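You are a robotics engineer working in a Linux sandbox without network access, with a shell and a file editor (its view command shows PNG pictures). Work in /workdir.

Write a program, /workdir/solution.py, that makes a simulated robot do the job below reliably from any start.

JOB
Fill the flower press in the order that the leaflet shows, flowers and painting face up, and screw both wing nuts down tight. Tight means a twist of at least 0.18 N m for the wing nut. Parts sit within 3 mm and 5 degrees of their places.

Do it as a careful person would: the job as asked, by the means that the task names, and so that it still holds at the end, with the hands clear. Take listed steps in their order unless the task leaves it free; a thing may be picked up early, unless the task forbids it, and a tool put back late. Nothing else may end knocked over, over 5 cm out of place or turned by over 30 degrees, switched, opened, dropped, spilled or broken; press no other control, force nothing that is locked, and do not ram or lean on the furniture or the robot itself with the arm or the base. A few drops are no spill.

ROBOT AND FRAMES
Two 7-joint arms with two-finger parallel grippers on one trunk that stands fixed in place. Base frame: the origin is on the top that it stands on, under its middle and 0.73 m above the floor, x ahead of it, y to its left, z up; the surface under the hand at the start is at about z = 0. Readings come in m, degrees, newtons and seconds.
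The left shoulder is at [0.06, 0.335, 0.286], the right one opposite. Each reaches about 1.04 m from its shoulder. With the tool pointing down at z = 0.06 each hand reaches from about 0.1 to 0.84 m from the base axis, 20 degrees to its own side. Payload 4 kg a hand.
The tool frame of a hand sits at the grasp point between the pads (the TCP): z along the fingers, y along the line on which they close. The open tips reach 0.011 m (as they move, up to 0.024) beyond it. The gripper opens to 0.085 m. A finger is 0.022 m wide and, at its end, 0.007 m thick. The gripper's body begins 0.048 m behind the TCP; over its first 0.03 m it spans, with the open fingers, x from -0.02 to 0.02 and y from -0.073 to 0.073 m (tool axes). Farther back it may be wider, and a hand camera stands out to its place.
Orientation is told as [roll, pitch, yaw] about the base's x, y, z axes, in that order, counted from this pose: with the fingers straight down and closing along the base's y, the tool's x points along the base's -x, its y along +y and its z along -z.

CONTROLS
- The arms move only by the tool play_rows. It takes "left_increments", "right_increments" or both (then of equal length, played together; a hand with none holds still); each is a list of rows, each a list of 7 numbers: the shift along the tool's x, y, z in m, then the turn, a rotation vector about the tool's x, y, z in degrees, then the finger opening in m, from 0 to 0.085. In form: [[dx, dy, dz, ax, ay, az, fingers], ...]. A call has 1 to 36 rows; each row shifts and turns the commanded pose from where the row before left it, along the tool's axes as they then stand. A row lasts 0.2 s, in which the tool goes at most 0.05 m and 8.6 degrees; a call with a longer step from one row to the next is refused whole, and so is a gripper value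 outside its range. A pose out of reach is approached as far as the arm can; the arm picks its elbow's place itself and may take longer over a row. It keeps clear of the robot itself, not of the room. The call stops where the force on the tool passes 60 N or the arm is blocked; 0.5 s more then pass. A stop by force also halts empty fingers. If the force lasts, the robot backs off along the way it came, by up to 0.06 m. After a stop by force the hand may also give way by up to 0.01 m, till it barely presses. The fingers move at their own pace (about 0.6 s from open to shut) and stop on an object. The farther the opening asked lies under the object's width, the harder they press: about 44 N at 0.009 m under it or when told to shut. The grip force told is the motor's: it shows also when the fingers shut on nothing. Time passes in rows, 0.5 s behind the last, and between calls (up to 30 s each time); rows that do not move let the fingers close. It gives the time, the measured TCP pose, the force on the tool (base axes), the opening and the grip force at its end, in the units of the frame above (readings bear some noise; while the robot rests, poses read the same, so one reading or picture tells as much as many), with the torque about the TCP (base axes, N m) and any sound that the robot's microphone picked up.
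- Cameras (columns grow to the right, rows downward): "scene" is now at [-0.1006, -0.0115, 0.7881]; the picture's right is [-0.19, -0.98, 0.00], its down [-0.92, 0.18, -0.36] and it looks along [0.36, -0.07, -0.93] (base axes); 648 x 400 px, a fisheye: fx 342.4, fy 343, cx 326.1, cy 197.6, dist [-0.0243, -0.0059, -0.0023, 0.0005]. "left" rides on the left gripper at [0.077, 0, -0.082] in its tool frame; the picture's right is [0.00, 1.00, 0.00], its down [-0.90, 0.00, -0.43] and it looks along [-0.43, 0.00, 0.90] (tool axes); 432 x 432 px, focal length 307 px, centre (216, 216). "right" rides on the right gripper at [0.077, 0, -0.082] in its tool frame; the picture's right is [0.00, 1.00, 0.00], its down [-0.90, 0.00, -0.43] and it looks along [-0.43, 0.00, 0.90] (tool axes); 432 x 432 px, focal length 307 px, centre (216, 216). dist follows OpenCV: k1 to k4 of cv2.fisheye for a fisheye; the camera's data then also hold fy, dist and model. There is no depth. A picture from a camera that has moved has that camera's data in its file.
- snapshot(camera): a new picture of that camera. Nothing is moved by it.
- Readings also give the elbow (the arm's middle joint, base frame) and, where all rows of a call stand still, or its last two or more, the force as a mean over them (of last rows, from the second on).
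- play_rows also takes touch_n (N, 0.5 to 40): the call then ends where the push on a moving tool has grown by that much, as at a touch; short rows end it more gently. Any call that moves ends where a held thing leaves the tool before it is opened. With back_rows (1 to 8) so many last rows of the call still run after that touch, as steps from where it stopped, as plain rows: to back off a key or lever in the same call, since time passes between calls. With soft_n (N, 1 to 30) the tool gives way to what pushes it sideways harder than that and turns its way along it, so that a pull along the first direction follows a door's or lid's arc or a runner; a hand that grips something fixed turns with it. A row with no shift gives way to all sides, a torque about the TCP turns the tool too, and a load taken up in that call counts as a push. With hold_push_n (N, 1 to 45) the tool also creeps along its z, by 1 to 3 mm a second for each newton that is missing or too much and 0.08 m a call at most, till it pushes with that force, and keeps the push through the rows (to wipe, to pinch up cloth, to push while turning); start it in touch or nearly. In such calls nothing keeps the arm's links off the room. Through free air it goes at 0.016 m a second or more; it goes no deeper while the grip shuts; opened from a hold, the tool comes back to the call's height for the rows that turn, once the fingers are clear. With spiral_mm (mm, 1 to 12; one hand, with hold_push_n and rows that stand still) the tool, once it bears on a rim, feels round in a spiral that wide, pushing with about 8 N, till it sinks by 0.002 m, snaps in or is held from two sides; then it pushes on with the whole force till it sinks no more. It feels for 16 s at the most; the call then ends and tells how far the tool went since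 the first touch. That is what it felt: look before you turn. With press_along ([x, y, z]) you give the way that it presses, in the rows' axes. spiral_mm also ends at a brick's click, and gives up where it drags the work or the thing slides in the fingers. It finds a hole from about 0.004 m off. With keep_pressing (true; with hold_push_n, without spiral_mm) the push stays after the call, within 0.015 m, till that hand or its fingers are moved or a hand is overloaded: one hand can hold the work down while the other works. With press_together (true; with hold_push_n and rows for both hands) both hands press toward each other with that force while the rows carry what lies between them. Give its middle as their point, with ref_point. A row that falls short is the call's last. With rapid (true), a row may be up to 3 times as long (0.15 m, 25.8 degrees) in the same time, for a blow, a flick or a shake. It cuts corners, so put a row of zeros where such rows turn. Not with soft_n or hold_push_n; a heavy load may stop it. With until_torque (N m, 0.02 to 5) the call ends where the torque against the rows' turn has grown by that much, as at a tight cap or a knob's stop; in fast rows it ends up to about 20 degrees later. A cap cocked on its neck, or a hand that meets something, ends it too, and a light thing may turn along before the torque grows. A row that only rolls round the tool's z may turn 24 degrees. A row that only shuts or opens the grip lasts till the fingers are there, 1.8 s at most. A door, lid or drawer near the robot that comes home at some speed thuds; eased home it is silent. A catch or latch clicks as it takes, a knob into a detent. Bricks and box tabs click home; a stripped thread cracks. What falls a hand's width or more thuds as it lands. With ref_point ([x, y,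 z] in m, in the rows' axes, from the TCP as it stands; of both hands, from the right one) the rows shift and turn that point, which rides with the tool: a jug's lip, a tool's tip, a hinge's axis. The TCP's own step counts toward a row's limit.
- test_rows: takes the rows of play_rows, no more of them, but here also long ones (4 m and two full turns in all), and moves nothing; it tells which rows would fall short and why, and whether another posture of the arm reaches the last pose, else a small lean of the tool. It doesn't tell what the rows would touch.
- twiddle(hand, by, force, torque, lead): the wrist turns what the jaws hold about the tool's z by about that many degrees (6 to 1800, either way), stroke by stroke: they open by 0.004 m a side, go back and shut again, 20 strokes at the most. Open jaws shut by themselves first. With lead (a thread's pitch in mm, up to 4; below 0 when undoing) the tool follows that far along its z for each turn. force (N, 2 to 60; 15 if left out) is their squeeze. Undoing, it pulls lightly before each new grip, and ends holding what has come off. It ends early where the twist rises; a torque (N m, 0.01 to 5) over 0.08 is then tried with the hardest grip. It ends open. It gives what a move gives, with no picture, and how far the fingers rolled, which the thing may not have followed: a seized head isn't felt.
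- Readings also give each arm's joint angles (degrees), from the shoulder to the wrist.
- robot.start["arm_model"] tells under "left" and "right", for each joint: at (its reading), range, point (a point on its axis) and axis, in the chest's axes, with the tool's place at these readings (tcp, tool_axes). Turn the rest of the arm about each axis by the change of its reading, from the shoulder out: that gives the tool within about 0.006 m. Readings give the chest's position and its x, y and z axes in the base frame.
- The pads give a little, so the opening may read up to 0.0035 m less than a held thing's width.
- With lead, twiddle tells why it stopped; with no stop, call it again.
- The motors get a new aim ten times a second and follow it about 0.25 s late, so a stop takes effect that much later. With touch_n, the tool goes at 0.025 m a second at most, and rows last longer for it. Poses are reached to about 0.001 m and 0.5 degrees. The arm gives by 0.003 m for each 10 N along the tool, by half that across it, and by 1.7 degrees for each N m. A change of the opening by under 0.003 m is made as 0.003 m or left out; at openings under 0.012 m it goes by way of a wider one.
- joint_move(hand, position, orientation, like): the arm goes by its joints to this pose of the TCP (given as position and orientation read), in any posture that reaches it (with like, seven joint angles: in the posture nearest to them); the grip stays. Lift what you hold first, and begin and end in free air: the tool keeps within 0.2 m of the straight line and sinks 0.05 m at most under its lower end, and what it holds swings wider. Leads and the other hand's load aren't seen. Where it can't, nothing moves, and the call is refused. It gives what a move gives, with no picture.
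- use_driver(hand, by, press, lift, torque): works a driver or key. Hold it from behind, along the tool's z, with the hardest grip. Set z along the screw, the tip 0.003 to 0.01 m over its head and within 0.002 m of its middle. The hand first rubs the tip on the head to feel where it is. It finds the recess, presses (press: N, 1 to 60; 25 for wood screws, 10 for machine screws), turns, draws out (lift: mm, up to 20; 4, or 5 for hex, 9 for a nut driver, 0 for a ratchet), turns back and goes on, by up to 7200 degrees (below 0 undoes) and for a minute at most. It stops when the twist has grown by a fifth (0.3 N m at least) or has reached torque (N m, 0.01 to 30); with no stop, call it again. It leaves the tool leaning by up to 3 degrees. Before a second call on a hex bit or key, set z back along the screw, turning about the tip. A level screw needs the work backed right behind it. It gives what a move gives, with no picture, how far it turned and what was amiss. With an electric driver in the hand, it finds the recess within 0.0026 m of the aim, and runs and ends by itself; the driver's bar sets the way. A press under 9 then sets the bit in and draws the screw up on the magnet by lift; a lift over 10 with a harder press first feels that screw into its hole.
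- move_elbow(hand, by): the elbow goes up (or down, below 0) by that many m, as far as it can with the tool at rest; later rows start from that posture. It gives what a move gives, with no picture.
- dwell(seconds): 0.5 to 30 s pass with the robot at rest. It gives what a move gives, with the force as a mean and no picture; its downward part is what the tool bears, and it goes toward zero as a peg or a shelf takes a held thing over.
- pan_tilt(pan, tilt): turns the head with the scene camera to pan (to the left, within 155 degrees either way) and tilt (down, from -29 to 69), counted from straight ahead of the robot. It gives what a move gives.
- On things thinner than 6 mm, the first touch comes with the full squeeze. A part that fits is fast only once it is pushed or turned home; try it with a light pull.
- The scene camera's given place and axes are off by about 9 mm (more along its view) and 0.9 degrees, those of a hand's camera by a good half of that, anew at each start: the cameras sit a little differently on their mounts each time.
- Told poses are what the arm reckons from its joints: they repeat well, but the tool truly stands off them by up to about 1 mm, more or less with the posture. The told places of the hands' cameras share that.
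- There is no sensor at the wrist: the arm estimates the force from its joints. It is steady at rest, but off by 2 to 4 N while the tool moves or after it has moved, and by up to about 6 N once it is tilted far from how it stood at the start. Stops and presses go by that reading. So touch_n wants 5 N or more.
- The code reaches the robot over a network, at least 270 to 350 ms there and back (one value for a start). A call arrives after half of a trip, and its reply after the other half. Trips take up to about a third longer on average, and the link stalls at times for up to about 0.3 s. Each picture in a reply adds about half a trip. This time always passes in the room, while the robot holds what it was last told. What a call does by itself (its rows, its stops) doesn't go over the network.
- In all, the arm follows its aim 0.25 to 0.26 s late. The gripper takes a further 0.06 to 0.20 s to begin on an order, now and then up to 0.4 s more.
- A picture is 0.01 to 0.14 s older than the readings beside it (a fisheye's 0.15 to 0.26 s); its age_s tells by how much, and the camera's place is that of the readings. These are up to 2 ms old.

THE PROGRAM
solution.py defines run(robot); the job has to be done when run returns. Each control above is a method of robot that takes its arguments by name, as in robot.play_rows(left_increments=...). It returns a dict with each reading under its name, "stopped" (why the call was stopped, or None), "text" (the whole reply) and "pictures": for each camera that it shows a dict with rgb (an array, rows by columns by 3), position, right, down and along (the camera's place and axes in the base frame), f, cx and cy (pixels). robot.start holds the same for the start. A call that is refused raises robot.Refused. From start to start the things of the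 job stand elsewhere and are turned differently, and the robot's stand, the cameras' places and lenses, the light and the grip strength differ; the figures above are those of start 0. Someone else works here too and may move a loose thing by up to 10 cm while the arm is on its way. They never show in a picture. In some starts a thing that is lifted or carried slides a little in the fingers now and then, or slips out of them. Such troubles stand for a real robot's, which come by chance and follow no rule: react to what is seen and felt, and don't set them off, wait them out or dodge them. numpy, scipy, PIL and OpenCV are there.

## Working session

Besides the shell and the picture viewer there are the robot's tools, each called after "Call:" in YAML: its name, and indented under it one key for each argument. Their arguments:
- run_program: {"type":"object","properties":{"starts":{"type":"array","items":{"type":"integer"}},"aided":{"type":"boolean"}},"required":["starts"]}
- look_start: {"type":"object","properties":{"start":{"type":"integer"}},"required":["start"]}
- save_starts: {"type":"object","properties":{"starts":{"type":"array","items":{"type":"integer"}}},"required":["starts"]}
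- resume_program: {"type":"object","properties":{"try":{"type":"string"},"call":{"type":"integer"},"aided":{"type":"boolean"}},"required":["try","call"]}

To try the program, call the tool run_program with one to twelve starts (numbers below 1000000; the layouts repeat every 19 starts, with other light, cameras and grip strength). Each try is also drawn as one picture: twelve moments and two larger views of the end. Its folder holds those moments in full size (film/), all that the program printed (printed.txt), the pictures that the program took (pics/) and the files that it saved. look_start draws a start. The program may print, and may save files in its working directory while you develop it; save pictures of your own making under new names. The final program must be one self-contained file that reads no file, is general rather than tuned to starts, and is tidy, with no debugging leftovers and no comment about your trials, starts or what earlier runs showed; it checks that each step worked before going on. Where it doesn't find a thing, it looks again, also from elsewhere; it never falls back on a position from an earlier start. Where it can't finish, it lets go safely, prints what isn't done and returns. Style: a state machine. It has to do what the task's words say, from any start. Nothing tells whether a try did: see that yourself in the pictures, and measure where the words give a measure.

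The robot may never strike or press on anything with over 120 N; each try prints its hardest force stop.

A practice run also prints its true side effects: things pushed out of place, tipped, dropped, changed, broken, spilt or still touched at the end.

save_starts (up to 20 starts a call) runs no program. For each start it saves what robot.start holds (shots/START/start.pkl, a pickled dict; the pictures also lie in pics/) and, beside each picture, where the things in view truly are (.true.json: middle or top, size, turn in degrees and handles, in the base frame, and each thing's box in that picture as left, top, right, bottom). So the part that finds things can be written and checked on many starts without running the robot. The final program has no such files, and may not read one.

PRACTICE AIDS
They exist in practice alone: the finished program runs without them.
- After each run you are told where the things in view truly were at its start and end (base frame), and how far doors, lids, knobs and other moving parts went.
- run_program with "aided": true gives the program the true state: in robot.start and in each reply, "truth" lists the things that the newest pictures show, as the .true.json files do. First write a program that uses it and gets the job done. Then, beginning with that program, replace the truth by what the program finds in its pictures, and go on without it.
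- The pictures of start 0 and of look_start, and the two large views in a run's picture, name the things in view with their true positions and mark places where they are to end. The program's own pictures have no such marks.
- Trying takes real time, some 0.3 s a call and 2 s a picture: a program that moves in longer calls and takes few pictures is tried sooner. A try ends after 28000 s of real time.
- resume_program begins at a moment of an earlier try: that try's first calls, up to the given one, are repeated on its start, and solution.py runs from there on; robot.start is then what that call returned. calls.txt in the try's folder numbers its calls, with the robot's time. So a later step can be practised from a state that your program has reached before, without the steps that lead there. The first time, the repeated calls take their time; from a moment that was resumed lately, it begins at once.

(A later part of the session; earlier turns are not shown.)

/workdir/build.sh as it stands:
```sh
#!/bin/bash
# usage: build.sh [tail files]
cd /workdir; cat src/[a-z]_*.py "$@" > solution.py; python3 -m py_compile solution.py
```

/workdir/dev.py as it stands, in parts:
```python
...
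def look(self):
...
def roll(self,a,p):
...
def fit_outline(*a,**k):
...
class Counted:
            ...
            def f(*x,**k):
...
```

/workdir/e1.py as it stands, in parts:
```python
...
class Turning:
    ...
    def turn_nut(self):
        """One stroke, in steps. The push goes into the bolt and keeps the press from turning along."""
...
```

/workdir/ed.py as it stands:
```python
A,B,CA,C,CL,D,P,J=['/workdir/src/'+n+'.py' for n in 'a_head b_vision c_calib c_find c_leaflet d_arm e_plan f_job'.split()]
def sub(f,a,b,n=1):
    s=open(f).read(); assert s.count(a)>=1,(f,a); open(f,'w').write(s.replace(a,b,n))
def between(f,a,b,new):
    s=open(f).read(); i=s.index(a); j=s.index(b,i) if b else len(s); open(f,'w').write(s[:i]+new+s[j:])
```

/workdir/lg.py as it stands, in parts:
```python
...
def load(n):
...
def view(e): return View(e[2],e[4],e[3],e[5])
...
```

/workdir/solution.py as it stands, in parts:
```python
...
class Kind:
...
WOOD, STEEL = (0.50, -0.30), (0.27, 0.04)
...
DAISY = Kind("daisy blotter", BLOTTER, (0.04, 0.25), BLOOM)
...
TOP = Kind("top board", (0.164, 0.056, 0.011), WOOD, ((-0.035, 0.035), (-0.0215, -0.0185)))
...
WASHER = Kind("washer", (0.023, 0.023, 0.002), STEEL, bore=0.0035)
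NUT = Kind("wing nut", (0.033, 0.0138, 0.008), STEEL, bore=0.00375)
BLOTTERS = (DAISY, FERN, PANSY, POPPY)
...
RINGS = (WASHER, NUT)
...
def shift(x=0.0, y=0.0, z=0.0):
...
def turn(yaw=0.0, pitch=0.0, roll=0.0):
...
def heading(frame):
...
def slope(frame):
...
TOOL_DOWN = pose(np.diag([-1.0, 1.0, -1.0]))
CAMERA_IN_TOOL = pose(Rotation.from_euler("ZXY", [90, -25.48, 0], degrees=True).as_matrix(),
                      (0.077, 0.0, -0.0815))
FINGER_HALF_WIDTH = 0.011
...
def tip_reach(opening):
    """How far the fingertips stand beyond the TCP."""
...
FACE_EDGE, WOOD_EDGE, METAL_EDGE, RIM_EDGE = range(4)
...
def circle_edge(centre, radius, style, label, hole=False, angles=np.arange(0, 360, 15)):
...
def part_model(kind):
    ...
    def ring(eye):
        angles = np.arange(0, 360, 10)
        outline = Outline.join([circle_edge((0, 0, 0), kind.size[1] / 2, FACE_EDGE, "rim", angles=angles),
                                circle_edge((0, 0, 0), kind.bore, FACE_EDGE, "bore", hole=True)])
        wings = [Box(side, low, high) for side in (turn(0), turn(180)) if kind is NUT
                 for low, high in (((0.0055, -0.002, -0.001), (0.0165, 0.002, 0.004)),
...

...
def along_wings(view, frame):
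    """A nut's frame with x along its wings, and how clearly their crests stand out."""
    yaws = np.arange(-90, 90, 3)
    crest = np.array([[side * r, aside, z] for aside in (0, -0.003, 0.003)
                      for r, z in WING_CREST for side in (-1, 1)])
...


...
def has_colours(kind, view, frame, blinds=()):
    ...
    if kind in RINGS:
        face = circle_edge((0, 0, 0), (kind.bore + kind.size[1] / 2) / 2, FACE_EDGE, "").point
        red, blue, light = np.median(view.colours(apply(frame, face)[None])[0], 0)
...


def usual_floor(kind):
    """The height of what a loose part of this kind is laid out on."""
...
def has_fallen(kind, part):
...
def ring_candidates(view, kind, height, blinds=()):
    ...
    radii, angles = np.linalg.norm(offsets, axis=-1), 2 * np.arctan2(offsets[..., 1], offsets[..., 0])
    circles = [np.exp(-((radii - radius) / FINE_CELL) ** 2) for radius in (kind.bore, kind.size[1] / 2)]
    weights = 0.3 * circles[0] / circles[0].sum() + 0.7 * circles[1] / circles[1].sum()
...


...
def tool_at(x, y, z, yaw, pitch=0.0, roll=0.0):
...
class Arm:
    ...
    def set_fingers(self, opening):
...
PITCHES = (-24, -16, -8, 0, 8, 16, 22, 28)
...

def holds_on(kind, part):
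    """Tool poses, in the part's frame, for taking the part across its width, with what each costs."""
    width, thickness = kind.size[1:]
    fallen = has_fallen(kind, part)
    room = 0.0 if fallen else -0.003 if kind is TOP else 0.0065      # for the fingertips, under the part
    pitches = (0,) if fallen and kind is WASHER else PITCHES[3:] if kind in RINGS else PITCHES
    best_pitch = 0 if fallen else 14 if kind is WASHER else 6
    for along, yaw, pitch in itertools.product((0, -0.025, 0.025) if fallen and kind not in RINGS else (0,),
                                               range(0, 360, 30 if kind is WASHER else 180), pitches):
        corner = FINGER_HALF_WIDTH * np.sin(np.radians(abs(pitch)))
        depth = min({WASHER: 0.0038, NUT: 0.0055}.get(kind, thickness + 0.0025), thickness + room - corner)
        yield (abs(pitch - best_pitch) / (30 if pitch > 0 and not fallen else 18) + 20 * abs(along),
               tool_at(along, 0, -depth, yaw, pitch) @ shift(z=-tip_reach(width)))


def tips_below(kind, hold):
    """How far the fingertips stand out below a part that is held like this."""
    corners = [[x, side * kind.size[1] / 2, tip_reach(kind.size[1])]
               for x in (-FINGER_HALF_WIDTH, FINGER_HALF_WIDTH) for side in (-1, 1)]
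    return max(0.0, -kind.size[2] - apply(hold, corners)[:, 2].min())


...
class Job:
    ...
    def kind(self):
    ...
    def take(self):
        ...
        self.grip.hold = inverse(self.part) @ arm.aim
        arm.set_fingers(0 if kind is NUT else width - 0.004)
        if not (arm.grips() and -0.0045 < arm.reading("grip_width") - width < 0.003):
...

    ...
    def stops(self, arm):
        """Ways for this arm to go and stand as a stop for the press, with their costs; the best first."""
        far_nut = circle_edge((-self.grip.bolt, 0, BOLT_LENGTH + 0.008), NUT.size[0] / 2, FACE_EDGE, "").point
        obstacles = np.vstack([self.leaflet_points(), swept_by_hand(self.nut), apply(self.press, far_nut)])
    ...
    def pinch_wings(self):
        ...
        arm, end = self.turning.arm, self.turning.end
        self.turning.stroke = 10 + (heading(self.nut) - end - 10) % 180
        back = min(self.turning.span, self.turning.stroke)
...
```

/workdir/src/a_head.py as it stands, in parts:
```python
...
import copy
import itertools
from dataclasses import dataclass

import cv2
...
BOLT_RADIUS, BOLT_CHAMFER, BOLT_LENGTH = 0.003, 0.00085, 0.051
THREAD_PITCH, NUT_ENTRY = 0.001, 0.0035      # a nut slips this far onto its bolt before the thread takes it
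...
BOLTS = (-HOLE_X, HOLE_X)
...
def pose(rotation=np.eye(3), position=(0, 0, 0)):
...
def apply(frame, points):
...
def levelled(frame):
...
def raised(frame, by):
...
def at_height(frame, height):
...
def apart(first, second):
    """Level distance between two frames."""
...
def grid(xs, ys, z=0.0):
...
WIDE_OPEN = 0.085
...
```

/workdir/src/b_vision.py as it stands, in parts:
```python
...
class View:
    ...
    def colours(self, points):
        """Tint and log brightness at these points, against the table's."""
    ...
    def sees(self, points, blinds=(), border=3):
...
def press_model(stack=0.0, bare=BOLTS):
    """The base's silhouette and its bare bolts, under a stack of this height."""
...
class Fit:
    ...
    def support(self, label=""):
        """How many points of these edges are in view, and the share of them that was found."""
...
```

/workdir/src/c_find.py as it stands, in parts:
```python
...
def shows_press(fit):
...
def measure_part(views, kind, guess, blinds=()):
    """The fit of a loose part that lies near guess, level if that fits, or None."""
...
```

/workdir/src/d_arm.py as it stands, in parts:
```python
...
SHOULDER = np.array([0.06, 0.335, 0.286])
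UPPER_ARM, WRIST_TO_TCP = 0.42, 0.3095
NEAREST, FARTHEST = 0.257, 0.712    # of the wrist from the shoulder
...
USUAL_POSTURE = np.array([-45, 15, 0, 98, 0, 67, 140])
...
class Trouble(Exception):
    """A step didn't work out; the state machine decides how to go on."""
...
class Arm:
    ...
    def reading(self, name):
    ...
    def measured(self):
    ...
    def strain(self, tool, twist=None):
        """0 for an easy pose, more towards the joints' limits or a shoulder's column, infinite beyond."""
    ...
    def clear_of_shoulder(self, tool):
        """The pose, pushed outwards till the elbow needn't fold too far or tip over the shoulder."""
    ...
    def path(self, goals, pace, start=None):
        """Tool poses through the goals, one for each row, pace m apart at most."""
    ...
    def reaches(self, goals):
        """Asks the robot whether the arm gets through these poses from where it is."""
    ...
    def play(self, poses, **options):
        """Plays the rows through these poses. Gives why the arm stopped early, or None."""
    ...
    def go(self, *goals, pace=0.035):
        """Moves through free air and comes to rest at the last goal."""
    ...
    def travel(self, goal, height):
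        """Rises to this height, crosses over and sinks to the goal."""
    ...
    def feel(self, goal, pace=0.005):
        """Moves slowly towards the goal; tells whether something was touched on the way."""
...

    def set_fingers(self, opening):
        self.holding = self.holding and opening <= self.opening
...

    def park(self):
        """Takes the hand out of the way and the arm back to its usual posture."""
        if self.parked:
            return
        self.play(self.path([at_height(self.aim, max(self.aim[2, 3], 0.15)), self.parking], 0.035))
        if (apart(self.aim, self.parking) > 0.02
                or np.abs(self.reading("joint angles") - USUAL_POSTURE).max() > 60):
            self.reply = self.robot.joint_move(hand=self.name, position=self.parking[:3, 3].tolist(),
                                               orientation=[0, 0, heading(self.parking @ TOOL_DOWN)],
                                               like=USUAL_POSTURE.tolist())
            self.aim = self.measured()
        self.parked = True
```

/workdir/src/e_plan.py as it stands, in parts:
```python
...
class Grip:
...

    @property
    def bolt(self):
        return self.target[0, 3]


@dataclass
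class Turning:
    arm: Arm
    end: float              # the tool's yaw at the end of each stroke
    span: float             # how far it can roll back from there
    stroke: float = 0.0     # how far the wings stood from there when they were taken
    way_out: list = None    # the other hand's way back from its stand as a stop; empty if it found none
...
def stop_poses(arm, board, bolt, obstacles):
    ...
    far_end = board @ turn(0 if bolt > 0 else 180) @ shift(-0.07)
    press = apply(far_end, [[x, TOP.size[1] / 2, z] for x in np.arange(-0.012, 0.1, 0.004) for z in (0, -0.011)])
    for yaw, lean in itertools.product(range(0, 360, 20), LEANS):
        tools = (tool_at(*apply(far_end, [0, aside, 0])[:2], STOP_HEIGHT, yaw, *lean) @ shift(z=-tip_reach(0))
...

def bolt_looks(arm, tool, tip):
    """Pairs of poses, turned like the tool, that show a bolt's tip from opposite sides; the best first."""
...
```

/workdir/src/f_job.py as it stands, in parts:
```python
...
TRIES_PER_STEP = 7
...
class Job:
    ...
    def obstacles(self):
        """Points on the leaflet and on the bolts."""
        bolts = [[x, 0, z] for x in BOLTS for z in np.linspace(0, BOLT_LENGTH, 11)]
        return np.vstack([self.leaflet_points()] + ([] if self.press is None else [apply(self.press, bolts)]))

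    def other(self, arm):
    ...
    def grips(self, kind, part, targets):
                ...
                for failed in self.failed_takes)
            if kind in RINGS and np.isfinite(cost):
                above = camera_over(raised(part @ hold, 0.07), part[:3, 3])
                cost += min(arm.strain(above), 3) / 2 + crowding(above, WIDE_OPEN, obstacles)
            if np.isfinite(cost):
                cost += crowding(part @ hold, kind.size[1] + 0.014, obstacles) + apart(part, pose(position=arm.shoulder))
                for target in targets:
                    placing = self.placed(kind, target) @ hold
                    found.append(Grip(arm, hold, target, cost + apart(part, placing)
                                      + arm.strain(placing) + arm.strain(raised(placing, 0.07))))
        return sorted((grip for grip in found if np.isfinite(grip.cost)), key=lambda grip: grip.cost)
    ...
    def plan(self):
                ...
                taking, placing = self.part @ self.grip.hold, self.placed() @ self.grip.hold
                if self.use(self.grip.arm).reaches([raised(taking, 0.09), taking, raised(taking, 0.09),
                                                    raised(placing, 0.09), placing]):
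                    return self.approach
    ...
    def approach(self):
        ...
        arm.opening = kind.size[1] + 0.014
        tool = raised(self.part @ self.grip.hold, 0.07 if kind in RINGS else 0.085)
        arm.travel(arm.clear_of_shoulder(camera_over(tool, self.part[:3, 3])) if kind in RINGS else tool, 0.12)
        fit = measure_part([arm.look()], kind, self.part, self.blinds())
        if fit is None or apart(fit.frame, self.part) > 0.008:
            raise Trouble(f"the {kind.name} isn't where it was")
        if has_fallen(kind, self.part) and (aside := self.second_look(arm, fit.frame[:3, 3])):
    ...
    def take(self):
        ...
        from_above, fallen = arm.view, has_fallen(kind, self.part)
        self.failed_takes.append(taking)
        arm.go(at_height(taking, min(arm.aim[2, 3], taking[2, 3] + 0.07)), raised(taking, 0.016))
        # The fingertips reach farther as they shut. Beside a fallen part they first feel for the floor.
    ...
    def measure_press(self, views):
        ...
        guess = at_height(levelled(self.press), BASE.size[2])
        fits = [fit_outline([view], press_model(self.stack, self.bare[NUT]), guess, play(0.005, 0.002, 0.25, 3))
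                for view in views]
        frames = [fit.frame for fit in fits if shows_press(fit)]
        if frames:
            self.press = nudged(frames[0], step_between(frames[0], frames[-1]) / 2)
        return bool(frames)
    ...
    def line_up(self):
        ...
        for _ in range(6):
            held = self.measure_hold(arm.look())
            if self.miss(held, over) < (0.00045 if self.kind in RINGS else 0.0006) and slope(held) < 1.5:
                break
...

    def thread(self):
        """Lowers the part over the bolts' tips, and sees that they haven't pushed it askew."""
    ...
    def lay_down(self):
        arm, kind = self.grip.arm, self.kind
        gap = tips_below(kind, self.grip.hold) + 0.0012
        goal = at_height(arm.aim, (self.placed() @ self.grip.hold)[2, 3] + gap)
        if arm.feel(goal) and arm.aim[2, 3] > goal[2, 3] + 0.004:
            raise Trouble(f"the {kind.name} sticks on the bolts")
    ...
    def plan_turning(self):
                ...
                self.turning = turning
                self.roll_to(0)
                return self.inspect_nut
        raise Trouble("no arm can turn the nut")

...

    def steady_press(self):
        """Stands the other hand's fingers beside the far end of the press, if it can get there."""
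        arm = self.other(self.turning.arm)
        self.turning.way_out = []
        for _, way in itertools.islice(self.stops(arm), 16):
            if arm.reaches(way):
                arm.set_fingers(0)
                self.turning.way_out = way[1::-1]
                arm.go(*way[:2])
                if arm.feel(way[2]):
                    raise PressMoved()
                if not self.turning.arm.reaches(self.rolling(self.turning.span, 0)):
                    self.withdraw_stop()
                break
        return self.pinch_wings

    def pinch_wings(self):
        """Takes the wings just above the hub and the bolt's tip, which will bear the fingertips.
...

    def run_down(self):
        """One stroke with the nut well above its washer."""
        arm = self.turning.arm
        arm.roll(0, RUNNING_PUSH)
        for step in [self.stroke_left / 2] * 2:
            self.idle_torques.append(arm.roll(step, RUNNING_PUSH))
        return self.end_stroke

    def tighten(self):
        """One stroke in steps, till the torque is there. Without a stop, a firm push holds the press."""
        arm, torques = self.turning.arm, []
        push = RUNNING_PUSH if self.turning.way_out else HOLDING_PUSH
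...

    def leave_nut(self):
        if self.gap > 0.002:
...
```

View /workdir/v/m.png

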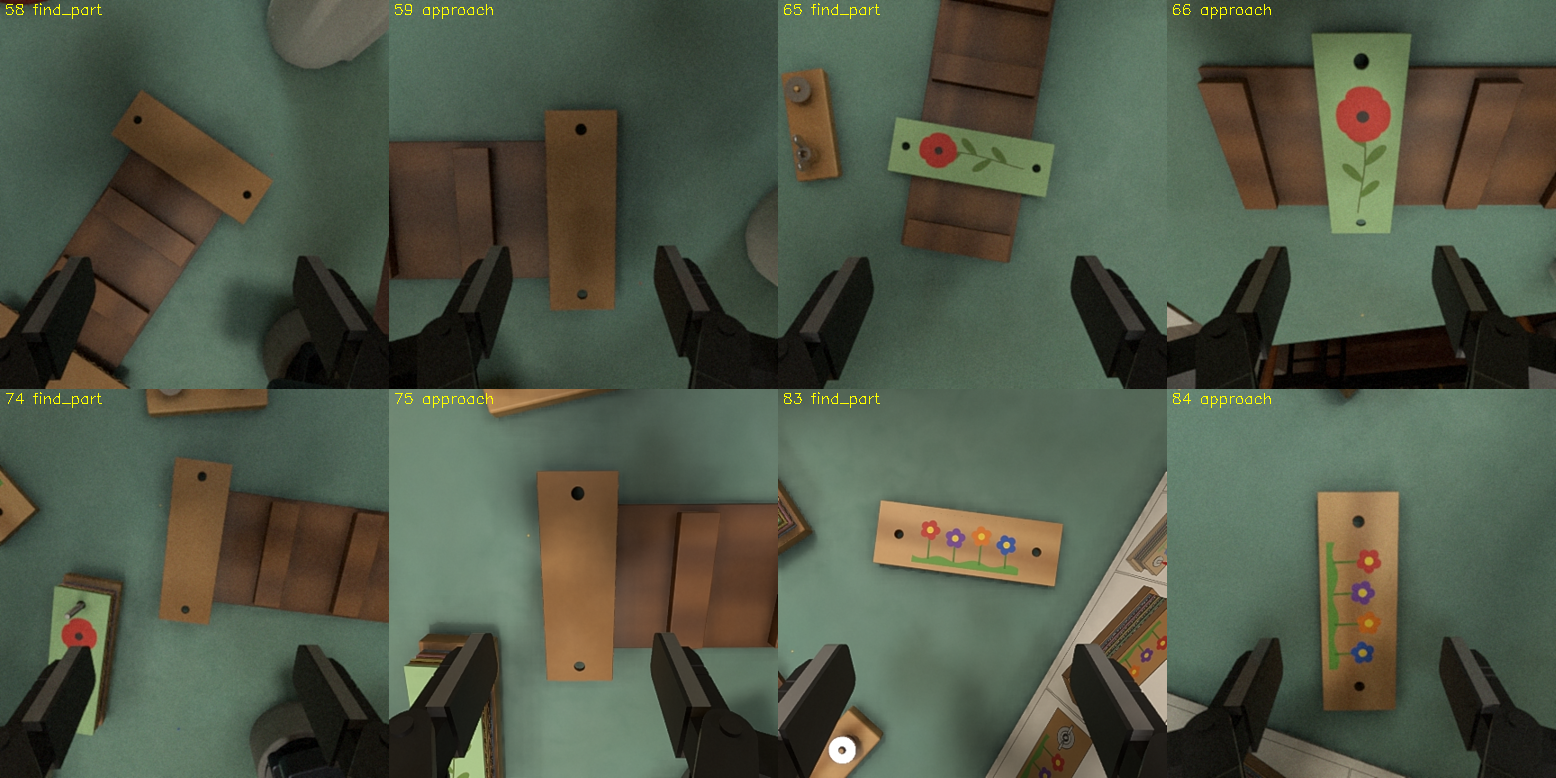

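```bash
cd /workdir && python - <<'P'
from lg import *
L,S=load('033_start10')
# rectify views of the empty rest at various heights and correlate edge images
for pair in ((58,59),(74,75),(65,66)):
    vs=[view(L[i]) for i in pair]; part=L[pair[1]][6]['part']
    res=[]
    for side in (1,-1):
      for h in np.arange(0,0.0181,0.001):
        pts=apply(at_height(levelled(part),h),grid(np.arange(-.06,.06,.0004),side*np.arange(.03,.06,.002)))
        ok=vs[0].sees(pts).mean()>.95 and vs[1].sees(pts).mean()>.95
        if not ok: continue
        pr=[v.colours(pts)[...,0].mean(0) for v in vs]
        g=[np.gradient(p) for p in pr]
        res.append((side,round(h*1e3),[round(float(-60+.4*f(x)),1) for x in g for f in (np.argmax,np.argmin)]))
    print(pair); [print('  ',r) for r in res[::3]]
P
```

```text
(58, 59)
   (1, 0, [-59.2, 7.6, -2.8, -4.4])
   (1, 3, [-28.0, -60.0, -3.6, -39.6])
   (1, 6, [-16.8, -3.2, 58.4, 6.0])
   (1, 9, [-16.4, 8.0, -4.8, -6.0])
   (1, 12, [59.6, 8.0, -50.4, -6.8])
   (-1, 1, [-55.6, 55.2, -55.2, 57.2])
   (-1, 4, [-54.8, 54.8, -54.8, 56.0])
(74, 75)
   (1, 0, [-55.6, 56.0, -55.2, 58.0])
   (1, 3, [-55.2, 55.2, -55.6, 56.0])
   (1, 6, [-54.8, 54.4, -55.6, 54.4])
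   (1, 9, [-54.4, 53.6, -55.6, 52.4])
   (1, 12, [-54.0, 52.4, -55.6, 50.8])
   (1, 15, [-54.0, 51.6, -55.6, 49.2])
   (-1, 1, [33.2, 58.8, -34.8, -32.8])
   (-1, 4, [-35.2, 58.0, -35.2, -33.2])
   (-1, 7, [-34.4, -43.2, -35.6, -34.0])
   (-1, 10, [41.2, -50.0, -36.0, -34.0])
   (-1, 13, [28.0, 36.0, -36.4, -34.8])
   (-1, 16, [27.6, -12.0, -36.8, -34.8])
(65, 66)
   (1, 0, [-56.0, 56.0, -59.2, 54.4])
   (1, 3, [-55.2, 55.6, -56.4, 55.2])
   (1, 6, [-54.8, 54.8, -53.6, 56.4])
   (1, 9, [-54.0, 54.0, -50.8, 57.2])
   (1, 12, [-53.6, 53.6, -48.0, 58.0])
   (1, 15, [-53.2, 52.8, -45.2, 58.8])
   (1, 18, [-52.4, 52.0, -42.4, 59.6])
   (-1, 2, [-55.2, 55.6, -57.6, 54.8])
   (-1, 5, [-54.8, 54.8, -54.8, 55.6])
   (-1, 8, [-54.4, 54.0, -52.0, 56.4])
   (-1, 11, [-53.6, 53.6, -49.2, 57.6])
   (-1, 14, [-53.2, 52.8, -46.4, 58.4])
   (-1, 17, [-52.4, 52.0, -43.6, 59.6])
```

```bash
cd /workdir && cp -r src src_033 && python - <<'P'
from ed import *
# nut: frame with y along the wings, taken across their span
sub(A,'NUT = Kind("wing nut", (0.033, 0.0138, 0.008), STEEL, bore=0.00375)','NUT = Kind("wing nut", (0.0138, 0.033, 0.008), STEEL, bore=0.00375)     # its hub, and its wings along y')
sub(B,'circle_edge((0, 0, 0), kind.size[1] / 2, FACE_EDGE, "rim"','circle_edge((0, 0, 0), kind.size[0] / 2, FACE_EDGE, "rim"')
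sub(B,'for side in (turn(0), turn(180)) if kind is NUT','for side in (turn(90), turn(270)) if kind is NUT')
sub(C,"A nut's frame with x along its wings","A nut's frame with y along its wings")
sub(C,'crest = np.array([[side * r, aside, z]','crest = np.array([[aside, side * r, z]')
sub(C,'(kind.bore + kind.size[1] / 2) / 2','(kind.bore + kind.size[0] / 2) / 2')
sub(C,'for radius in (kind.bore, kind.size[1] / 2)]','for radius in (kind.bore, kind.size[0] / 2)]')
sub(J,'BOLT_LENGTH + 0.008), NUT.size[0] / 2','BOLT_LENGTH + 0.008), NUT.size[1] / 2')
sub(J,'self.turning.stroke = 10 + (heading(self.nut) - end - 10) % 180','self.turning.stroke = 10 + (heading(self.nut) + 90 - end - 10) % 180')
sub(J,'arm.set_fingers(0 if kind is NUT else width - 0.004)','arm.set_fingers(width - 0.004)')
between(P,'def holds_on','def tips_below','''def holds_on(kind, part):
    """Tool poses, in the part's frame, for taking the part across its width, with what each costs.

    The fingers reach as far down as there is room, so that the part stays in them if it slides.
    """
    width, thickness = kind.size[1:]
    fallen = has_fallen(kind, part)
    room = -0.001 if kind is NUT or (kind is TOP and not fallen) else 0.0 if fallen else 0.0085
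    pitches = (0,) if fallen and kind is WASHER else PITCHES[3:] if kind in RINGS else PITCHES
    for along, yaw, pitch in itertools.product((0, -0.025, 0.025) if fallen and kind not in RINGS else (0,),
                                               range(0, 360, 30 if kind is WASHER else 180), pitches):
        corner = FINGER_HALF_WIDTH * np.sin(np.radians(abs(pitch)))
        aside = min(0.0004 * pitch, 0.006) if kind is WASHER else 0.0      # towards the pads' lower corners
        yield (abs(pitch - (0 if fallen else 6)) / (30 if pitch > 0 and not fallen else 18) + 20 * abs(along),
               tool_at(along, 0, corner - thickness - room, yaw, pitch) @ shift(z=-tip_reach(width))
               if not aside else
               shift(z=corner - thickness - room) @ turn(yaw) @ shift(-aside) @ tool_at(0, 0, 0, 0, pitch)
               @ shift(z=-tip_reach(width)))


''')
P
./build.sh && python - <<'P'
import numpy as np
from solution import *
for k in (WASHER,NUT,TOP,DAISY):
  for c,h in holds_on(k,shift(z=usual_floor(k)+k.size[2])):
    if abs(heading(h@TOOL_DOWN))<1:
        cs=apply(h,[[x,0,tip_reach(k.size[1])] for x in(-.011,.011)]); print(k.name,round(c,2),round(slope(h)),np.round(cs[:,[0,2]].ravel()*1e3,1),np.round((h@CAMERA_IN_TOOL)[:3,3]*1e3),round(tips_below(k,h)*1e3,1))
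P
```

```text
washer 0.33 0 [ 11.  -10.5 -11.  -10.5] [-77.   0.  95.] 8.5
washer 0.07 8 [  7.7 -10.5 -14.1  -7.4] [-65.   0. 106.] 8.5
washer 0.33 16 [  4.6 -10.5 -16.6  -4.4] [-51.   0. 115.] 8.5
washer 0.53 22 [  4.2 -10.5 -16.2  -2.3] [-38.   0. 120.] 8.5
washer 0.73 28 [  3.7 -10.5 -15.7  -0.2] [-25.   0. 124.] 8.5
wing nut 0.33 0 [ 11.  -7. -11.  -7.] [-77.   0.  98.] 0.0
wing nut 0.07 8 [ 10.9  -7.  -10.9  -3.9] [-62.   0. 109.] 0.0
wing nut 0.33 16 [ 10.6  -7.  -10.6  -0.9] [-45.   0. 118.] 0.0
wing nut 0.53 22 [ 10.2  -7.  -10.2   1.2] [-32.   0. 123.] 0.0
wing nut 0.73 28 [ 9.7 -7.  -9.7  3.3] [-19.   0. 127.] 0.0
top board 1.67 24 [ 10.   -1.1 -10.  -10. ] [-112.    0.   56.] 0.0
top board 1.22 16 [ 10.6  -3.9 -10.6 -10. ] [-102.    0.   69.] 0.0
top board 0.78 8 [ 10.9  -6.9 -10.9 -10. ] [-90.   0.  81.] 0.0
top board 0.33 0 [ 11. -10. -11. -10.] [-77.   0.  91.] 0.0
top board 0.07 8 [ 10.9 -10.  -10.9  -6.9] [-62.   0. 102.] 0.0
top board 0.33 16 [ 10.6 -10.  -10.6  -3.9] [-46.   0. 112.] 0.0
top board 0.53 22 [ 10.2 -10.  -10.2  -1.8] [-33.   0. 117.] 0.0
top board 0.73 28 [  9.7 -10.   -9.7   0.3] [-20.   0. 121.] 0.0
daisy blotter 1.67 24 [ 10.   -2.6 -10.  -11.5] [-112.    0.   55.] 8.5
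daisy blotter 1.22 16 [ 10.6  -5.4 -10.6 -11.5] [-102.    0.   69.] 8.5
daisy blotter 0.78 8 [ 10.9  -8.4 -10.9 -11.5] [-91.   0.  81.] 8.5
daisy blotter 0.33 0 [ 11.  -11.5 -11.  -11.5] [-77.   0.  91.] 8.5
daisy blotter 0.07 8 [ 10.9 -11.5 -10.9  -8.4] [-62.   0. 102.] 8.5
daisy blotter 0.33 16 [ 10.6 -11.5 -10.6  -5.4] [-46.   0. 111.] 8.5
daisy blotter 0.53 22 [ 10.2 -11.5 -10.2  -3.3] [-33.   0. 117.] 8.5
daisy blotter 0.73 28 [  9.7 -11.5  -9.7  -1.2] [-20.   0. 120.] 8.5
```

```bash
cd /workdir && python - <<'P'
from ed import *
between(P,'    room = -0.001 if kind is NUT','def tips_below','''    room = 0.0 if fallen else {TOP: -0.001, NUT: 0.002}.get(kind, 0.0085)
    pitches = (0,) if fallen and kind is WASHER else PITCHES[3:] if kind in RINGS else PITCHES
    for along, yaw, pitch in itertools.product((0, -0.025, 0.025) if fallen and kind not in RINGS else (0,),
                                               range(0, 360, 30 if kind is WASHER else 180), pitches):
        corner = FINGER_HALF_WIDTH * np.sin(np.radians(abs(pitch)))
        aside = min(0.0004 * pitch, 0.006) if kind is WASHER else 0.0      # it sits near the pads' lower corners
        tips = turn(yaw) @ tool_at(along - aside, 0, corner - thickness - room, 0, pitch)
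        yield (abs(pitch - (0 if fallen else 6)) / (30 if pitch > 0 and not fallen else 18) + 20 * abs(along),
               tips @ shift(z=-tip_reach(width)))


''')
# stop geometry
sub(P,'for x in np.arange(-0.012, 0.1, 0.004) for z in (0, -0.011)])','for x in np.arange(-0.012, 0.1, 0.004)\n                            for z in np.arange(-0.018, 0.001, 0.002)])')
# park
between(D,'    def park(self):','        self.parked = True\n','''    def park(self):
        """Takes the hand out of the way and the arm back to its usual posture."""
        if self.parked:
            return
        self.play(self.path([at_height(self.aim, max(self.aim[2, 3], 0.15)), self.parking], 0.035))
        if (apart(self.aim, self.parking) > 0.02
                or np.abs(self.reading("joint angles") - USUAL_POSTURE).max() > 60):
            with suppress(self.robot.Refused):
                self.reply = self.robot.joint_move(hand=self.name, position=self.parking[:3, 3].tolist(),
                                                   orientation=[0, 0, heading(self.parking @ TOOL_DOWN)],
                                                   like=USUAL_POSTURE.tolist())
                self.aim = self.measured()
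        if apart(self.aim, self.parking) > 0.1:
            raise Trouble(f"the {self.name} arm can't get out of the way")
''')
sub(A,'import itertools\n','import itertools\nfrom contextlib import suppress\n')
sub(D,'''    def set_fingers(self, opening):''','''    def free_elbow(self):
        """Raises an elbow that has swung towards the head's mast."""
        if np.linalg.norm(self.reading("elbow")[:2] - MAST) < 0.14:
            self.reply = self.robot.move_elbow(hand=self.name, by=0.1)

    def set_fingers(self, opening):''')
sub(D,'UPPER_ARM, WRIST','MAST = np.array([-0.1, 0.0])\nUPPER_ARM, WRIST')
sub(J,'''                self.roll_to(0)
''','''                self.roll_to(0)
                arm.free_elbow()
''')
# measure_press
between(J,'        fits = [fit_outline([view], press_model(self.stack','        if frames:\n            self.press = nudged','''        model = press_model(self.stack, self.bare[NUT])
        attempts = ((play(0.002, 0.001, 0.1, 1), (4, 2.5, 2, 2)), (play(0.005, 0.002, 0.25, 3), (9, 6, 3.5, 2.5, 2)))
        fits = [max((fit_outline([view], model, guess, *attempt) for attempt in attempts),
                    key=lambda fit: fit.support()[1]) for view in views]
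        frames = [fit.frame for fit in fits if shows_press(fit)]
''')
# steady_press
between(J,'    def steady_press(self):','    def pinch_wings','''    def steady_press(self):
        """Stands the other hand's fingers beside the far end of the press, if it can get there."""
        arm = self.other(self.turning.arm)
        self.turning.way_out = []
        reached = (way for _, way in itertools.islice(self.stops(arm), 16) if arm.reaches(way))
        for way in itertools.islice(reached, 3):
            arm.set_fingers(0)
            self.turning.way_out = way[1::-1]
            arm.go(*way[:2])
            if not arm.feel(way[2]) and self.turning.arm.reaches(self.rolling(self.turning.span, 0)):
                break
            self.withdraw_stop()
        return self.pinch_wings

''')
# dead reckoning after each roll
sub(J,'''    def run_down(self):
        """One stroke with the nut well above its washer."""
        arm = self.turning.arm
        arm.roll(0, RUNNING_PUSH)
        for step in [self.stroke_left / 2] * 2:
            self.idle_torques.append(arm.roll(step, RUNNING_PUSH))
''','''    def turn_nut(self, angle, push):
        """Rolls the hand on and reckons how far the nut has come round and down; gives the torque."""
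        try:
            return self.turning.arm.roll(angle, push)
        finally:
            turned, self.turning.stroke = self.turning.stroke - self.stroke_left, self.stroke_left
            self.on_bolt = self.on_bolt @ turn(-turned) @ shift(z=-THREAD_PITCH * turned / 360)

    def run_down(self):
        """One stroke with the nut well above its washer."""
        self.turn_nut(0, RUNNING_PUSH)
        for step in [self.stroke_left / 2] * 2:
            self.idle_torques.append(self.turn_nut(step, RUNNING_PUSH))
''')
between(J,'        arm, torques = self.turning.arm, []','    def leave_nut','''        push, torques = RUNNING_PUSH if self.turning.way_out else HOLDING_PUSH, []
        idle = np.clip(np.mean(self.idle_torques), 0.0, 0.15)
        self.turn_nut(0, push)
        while self.stroke_left > 3 and not self.turning.tight:
            step = 10 if max(torques[-2:], default=1) > 0.17 else 25
            torques.append(self.turn_nut(min(step, self.stroke_left), push) - idle)
            self.turning.tight = torques[-1] > 2 * TIGHT or (len(torques) > 2 and np.mean(torques[-3:]) > TIGHT)
        if max(torques[-2:]) > 0.17:
            self.turning.arm.roll(-6, push)     # lets the fingers' pads unwind
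        return self.end_stroke

    def end_stroke(self):
        arm = self.turning.arm
        arm.roll(0, 2)
        arm.set_fingers(WING_OPENING)
        self.roll_to(self.stroke_left)
        if self.gap < -0.004 and not self.turning.tight:
            self.troubles = TRIES_PER_STEP
            raise Trouble("the nut doesn't get tight")
        self.troubles = max(0, self.troubles - 1)
        return self.inspect_nut

''')
sub(P,"    stroke: float = 0.0     # how far the wings stood from there when they were taken","    stroke: float = 0.0     # how far the wings stand from there")
# obstacles, approach
sub(J,'''        """Points on the leaflet and on the bolts."""
        bolts = [[x, 0, z] for x in BOLTS for z in np.linspace(0, BOLT_LENGTH, 11)]
        return np.vstack([self.leaflet_points()] + ([] if self.press is None else [apply(self.press, bolts)]))
''','''        """Points on the leaflet and on the press."""
        if self.press is None:
            return self.leaflet_points()
        bolts = [[x, 0, z] for x in BOLTS for z in np.linspace(0, BOLT_LENGTH, 11)]
        layers = [grid(np.linspace(-0.5, 0.5, 21) * TOP.size[0], np.linspace(-0.5, 0.5, 8) * TOP.size[1], z)
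                  for z in np.arange(self.stack - 0.003, -0.012, -0.01)]
        return np.vstack([self.leaflet_points(), apply(self.press, np.vstack([bolts, np.reshape(layers, (-1, 3))]))])
''')
between(J,'            if kind in RINGS and np.isfinite(cost):','                for target in targets:','''            if np.isfinite(cost):
                above, opening = over_part(arm, kind, part, hold), kind.size[1] + 0.014
                cost += (min(arm.strain(above), 3) / 2 + crowding(above, WIDE_OPEN, obstacles)
                         + crowding(part @ hold, opening, obstacles) + apart(part, pose(position=arm.shoulder)))
            if np.isfinite(cost) and clearance(part @ hold, opening, obstacles):
''')
sub(J,'''                if self.use(self.grip.arm).reaches([raised(taking, 0.09), taking, raised(taking, 0.09),
                                                    raised(placing, 0.09), placing]):''','''                above = over_part(self.grip.arm, self.kind, self.part, self.grip.hold)
                if self.use(self.grip.arm).reaches([above, raised(taking, 0.07), taking, raised(taking, 0.09),
                                                    raised(placing, 0.09), placing]):''')
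between(J,'        tool = raised(self.part @ self.grip.hold, 0.07 if kind','        fit = measure_part([arm.look()]','''        self.failed_takes.append(self.part @ self.grip.hold)
        arm.travel(over_part(arm, kind, self.part, self.grip.hold), 0.12)
''')
sub(J,'''            raise Trouble(f"the {kind.name} isn't where it was")''','''            self.failed_takes.pop()
            raise Trouble(f"the {kind.name} isn't where it was")''')
sub(J,'''        self.failed_takes.append(taking)
''','')
sub(J,'''        arm.go(at_height(taking, min(arm.aim[2, 3], taking[2, 3] + 0.07)), raised(taking, 0.016))''','''        arm.go(at_height(taking, arm.aim[2, 3]), raised(taking, 0.02))''')
sub(P,'def bolt_looks(','''def over_part(arm, kind, part, hold):
    """The tool pose for a last look at a part before it is taken."""
    tool = part @ hold
    tool = at_height(tool, max(tool[2, 3] + (0.075 if kind in RINGS else 0.09), 0.115))
    return arm.clear_of_shoulder(camera_over(tool, part[:3, 3]) if kind in RINGS else tool)


def bolt_looks(''')
P
./build.sh dev.py && python -c "import solution" && sed -n '/def grips(self, kind/,/def placed/p' src/f_job.py
```

```text
    def grips(self, kind, part, targets):
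        """The ways to take this part to one of these targets that the arms can reach, the best first."""
        obstacles, found = self.obstacles(), []
        for arm, (cost, hold) in itertools.product(self.arms, list(holds_on(kind, part))):
            cost += arm.strain(part @ hold) + 2 * sum(
                apart(failed, part @ hold) < 0.012 and abs(failed[:3, 1] @ (part @ hold)[:3, 1]) > 0.9
                for failed in self.failed_takes)
            if np.isfinite(cost):
                above, opening = over_part(arm, kind, part, hold), kind.size[1] + 0.014
                cost += (min(arm.strain(above), 3) / 2 + crowding(above, WIDE_OPEN, obstacles)
                         + crowding(part @ hold, opening, obstacles) + apart(part, pose(position=arm.shoulder)))
            if np.isfinite(cost) and clearance(part @ hold, opening, obstacles):
                for target in targets:
                    placing = self.placed(kind, target) @ hold
                    found.append(Grip(arm, hold, target, cost + apart(part, placing)
                                      + arm.strain(placing) + arm.strain(raised(placing, 0.07))))
        return sorted((grip for grip in found if np.isfinite(grip.cost)), key=lambda grip: grip.cost)

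    def placed(self, kind=None, target=None):
```

```bash
cd /workdir && python - <<'P'
from ed import *
between(J,'    def thread(self):','        self.measure_hold(arm.look())\n        moved','''    @property
    def release_height(self):
        """The tool's height at which the fingertips are just above the stack."""
        return (self.placed() @ self.grip.hold)[2, 3] + tips_below(self.kind, self.grip.hold) + 0.001

    def thread(self):
        """Lowers the part over the bolts' tips, and sees that they haven't pushed it askew."""
        arm, hold = self.grip.arm, self.grip.hold
        touched = arm.feel(at_height(arm.aim, max(self.release_height, arm.aim[2, 3] - self.kind.size[2] - 0.008)))
''')
sub(J,'''        gap = tips_below(kind, self.grip.hold) + 0.0012
        goal = at_height(arm.aim, (self.placed() @ self.grip.hold)[2, 3] + gap)
''','''        goal = at_height(arm.aim, self.release_height)
''')
P
./build.sh dev.py && python -c "import solution"
```

```text
(no output)
```

Call:
run_program:
  starts: [6,10,1]

```text
start 6: the program ran to its end; ended at 749 s after 427 calls; force stops 0; side effects: none; picture: runs/040_start6/film.png
truly, at the start (base frame, m): flower press base middle [0.228, -0.224, 0.034], turned -15.0 degrees; daisy blotter middle [0.19, 0.049, 0.018], turned 0.0 degrees; corrugated pad middle [0.303, -0.345, 0.018], turned 4.0 degrees; fern blotter middle [0.189, 0.209, 0.018], turned 0.0 degrees; corrugated pad middle [0.309, -0.425, 0.018], turned 4.0 degrees; pansy blotter middle [0.19, -0.031, 0.018], turned 0.0 degrees; corrugated pad middle [0.314, -0.505, 0.018], turned 4.0 degrees; poppy blotter middle [0.189, 0.129, 0.018], turned 0.0 degrees; corrugated pad middle [0.32, -0.584, 0.018], turned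 4.0 degrees; painted top board middle [0.412, -0.105, 0.006], turned 139.0 degrees; steel washer middle [0.47, 0.009, 0.022], turned 89.0 degrees; steel washer middle [0.464, -0.303, 0.022], turned 95.0 degrees; wing nut middle [0.471, 0.069, 0.03], turned 89.0 degrees; wing nut middle [0.469, -0.363, 0.03], turned 95.0 degrees; peg block middle [0.47, 0.039, 0.013], turned -91.0 degrees; peg block middle [0.466, -0.333, 0.013], turned -85.0 degrees
truly, at the end (base frame, m): flower press base middle [0.286, -0.397, 0.048], turned -63.0 degrees; painted top board middle [0.286, -0.395, 0.063], turned 116.0 degrees; teal painting smock middle [0.499, 0.683, 0.024], its own corners (two of the hem, then the upper outer ends) [[0.512, 0.779, 0.005], [0.587, 0.597, 0.003], [0.523, 0.64, 0.008], [0.444, 0.678, 0.003]], the middle of its top edge [0.564, 0.707, 0.001], 20% lying open; rim ring middle [0.363, -0.775, 0.007], turned -90.0 degrees; drying rest middle [0.312, -0.466, 0.008], turned -86.0 degrees; picture card middle [0.348, -0.92, 0.055], turned -90.0 degrees; picture card middle [0.398, -0.92, 0.055], turned -90.0 degrees; spindle knob middle [0.263, -0.94, 0.012], turned 90.0 degrees; peg block middle [0.471, -0.333, 0.013], turned -87.0 degrees; card rack middle [0.373, -0.96, 0.015], turned -90.0 degrees; picture card middle [0.348, -1.0, 0.055], turned -90.0 degrees; picture card middle [0.398, -1.0, 0.055], turned -90.0 degrees
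carry: the part has slipped out of the fingers
set_nut: the nut doesn't go onto the bolt
carry_ring: the wing nut can't be made out in the fingers
carry_ring: the wing nut can't be made out in the fingers
carry_ring: the press isn't where it was
carry_ring: the wing nut can't be made out in the fingers
carry_ring: the wing nut can't be made out in the fingers
carry_ring: the wing nut can't be made out in the fingers
put_back: the part has slipped out of the fingers
Not done: wing nut, wing nut

start 10: the program ran to its end; ended at 661 s after 403 calls; force stops 0; side effects: none; picture: runs/040_start10/film.png
truly, at the start (base frame, m): flower press base middle [0.178, 0.185, 0.034], turned 152.0 degrees; daisy blotter middle [0.239, 0.457, 0.018], turned -15.0 degrees; corrugated pad middle [0.252, 0.044, 0.018], turned -24.0 degrees; fern blotter middle [0.281, 0.611, 0.018], turned -15.0 degrees; corrugated pad middle [0.219, -0.029, 0.018], turned -24.0 degrees; pansy blotter middle [0.218, 0.38, 0.018], turned -15.0 degrees; corrugated pad middle [0.186, -0.102, 0.018], turned -24.0 degrees; poppy blotter middle [0.26, 0.534, 0.018], turned -15.0 degrees; corrugated pad middle [0.154, -0.175, 0.018], turned -24.0 degrees; painted top board middle [0.393, 0.232, 0.006], turned 22.0 degrees; steel washer middle [0.412, 0.457, 0.022], turned 92.0 degrees; steel washer middle [0.387, 0.022, 0.022], turned 77.0 degrees; wing nut middle [0.41, 0.517, 0.03], turned 92.0 degrees; wing nut middle [0.373, -0.036, 0.03], turned 77.0 degrees; peg block middle [0.38, -0.007, 0.013], turned -103.0 degrees; drying rest middle [0.203, -0.065, 0.008], turned -114.0 degrees
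truly, at the end (base frame, m): flower press base middle [0.2, 0.173, 0.034], turned 152.0 degrees; daisy blotter middle [0.2, 0.173, 0.017], turned -28.0 degrees; fern blotter middle [0.2, 0.174, 0.024], turned -28.0 degrees; corrugated pad middle [0.2, 0.173, 0.021], turned 152.0 degrees; painted top board middle [0.2, 0.173, 0.049], turned -28.0 degrees; steel washer middle [0.255, 0.145, 0.055], turned 2.0 degrees; steel washer middle [0.145, 0.202, 0.055], turned -88.0 degrees; wing nut middle [0.145, 0.202, 0.072], turned -88.0 degrees; drying rest middle [0.203, -0.065, 0.008], turned -114.0 degrees; drying rest middle [0.25, 0.496, 0.008], turned -105.0 degrees; peg block middle [0.411, 0.487, 0.013], turned -88.0 degrees; peg block middle [0.38, -0.007, 0.013], turned -103.0 degrees
inspect_nut: the right arm doesn't reach its goal
recover: the right arm doesn't reach its goal
recover: the right arm doesn't reach its goal
recover: the right arm doesn't reach its goal
recover: the right arm doesn't reach its goal
recover: the right arm doesn't reach its goal
recover: the right arm doesn't reach its goal
recover: the right arm doesn't reach its goal
recover: the right arm doesn't reach its goal
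recover: the right arm doesn't reach its goal
Not done: wing nut, wing nut

start 1: the program ran to its end; ended at 540 s after 313 calls; force stops 0; side effects: none; picture: runs/040_start1/film.png
truly, at the start (base frame, m): flower press base middle [0.209, 0.277, 0.034], turned -157.0 degrees; daisy blotter middle [0.259, 0.472, 0.018], turned 15.0 degrees; corrugated pad middle [0.241, 0.071, 0.018], turned -18.0 degrees; fern blotter middle [0.219, 0.627, 0.018], turned 15.0 degrees; corrugated pad middle [0.216, -0.005, 0.018], turned -18.0 degrees; pansy blotter middle [0.279, 0.395, 0.018], turned 15.0 degrees; corrugated pad middle [0.192, -0.081, 0.018], turned -18.0 degrees; poppy blotter middle [0.239, 0.55, 0.018], turned 15.0 degrees; corrugated pad middle [0.168, -0.157, 0.018], turned -18.0 degrees; painted top board middle [0.425, 0.205, 0.006], turned 98.0 degrees; steel washer middle [0.451, 0.398, 0.022], turned 88.0 degrees; steel washer middle [0.44, -0.032, 0.022], turned 67.0 degrees; wing nut middle [0.454, 0.458, 0.03], turned 88.0 degrees; wing nut middle [0.417, -0.088, 0.03], turned 67.0 degrees; peg block middle [0.428, -0.06, 0.013], turned -113.0 degrees; drying rest middle [0.204, -0.043, 0.008], turned -108.0 degrees
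truly, at the end (base frame, m): flower press base middle [0.209, 0.277, 0.034], turned -157.0 degrees; daisy blotter middle [0.211, 0.277, 0.017], turned 23.0 degrees; corrugated pad middle [0.209, 0.277, 0.028], turned 23.0 degrees; fern blotter middle [0.21, 0.278, 0.024], turned 23.0 degrees; corrugated pad middle [0.21, 0.277, 0.021], turned 23.0 degrees; pansy blotter middle [0.21, 0.277, 0.031], turned 23.0 degrees; corrugated pad middle [0.21, 0.278, 0.034], turned 24.0 degrees; poppy blotter middle [0.209, 0.277, 0.038], turned 23.0 degrees; corrugated pad middle [0.21, 0.278, 0.041], turned 23.0 degrees; painted top board middle [0.21, 0.278, 0.049], turned 23.0 degrees; steel washer middle [0.451, 0.398, 0.022], turned 88.0 degrees; picture card middle [0.348, -0.6, 0.055], turned -90.0 degrees; picture card middle [0.398, -0.6, 0.055], turned -90.0 degrees; picture card middle [0.348, -0.52, 0.055], turned -90.0 degrees; picture card middle [0.398, -0.52, 0.055], turned -90.0 degrees; card rack middle [0.373, -0.56, 0.015], turned -90.0 degrees
carry_ring: the bolt can't be looked at
carry_ring: the bolt can't be looked at
carry_ring: the bolt can't be looked at
carry_ring: the bolt can't be looked at
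carry_ring: the bolt can't be looked at
carry_ring: the bolt can't be looked at
carry_ring: the bolt can't be looked at
Not done: washer, washer, wing nut, wing nut
```

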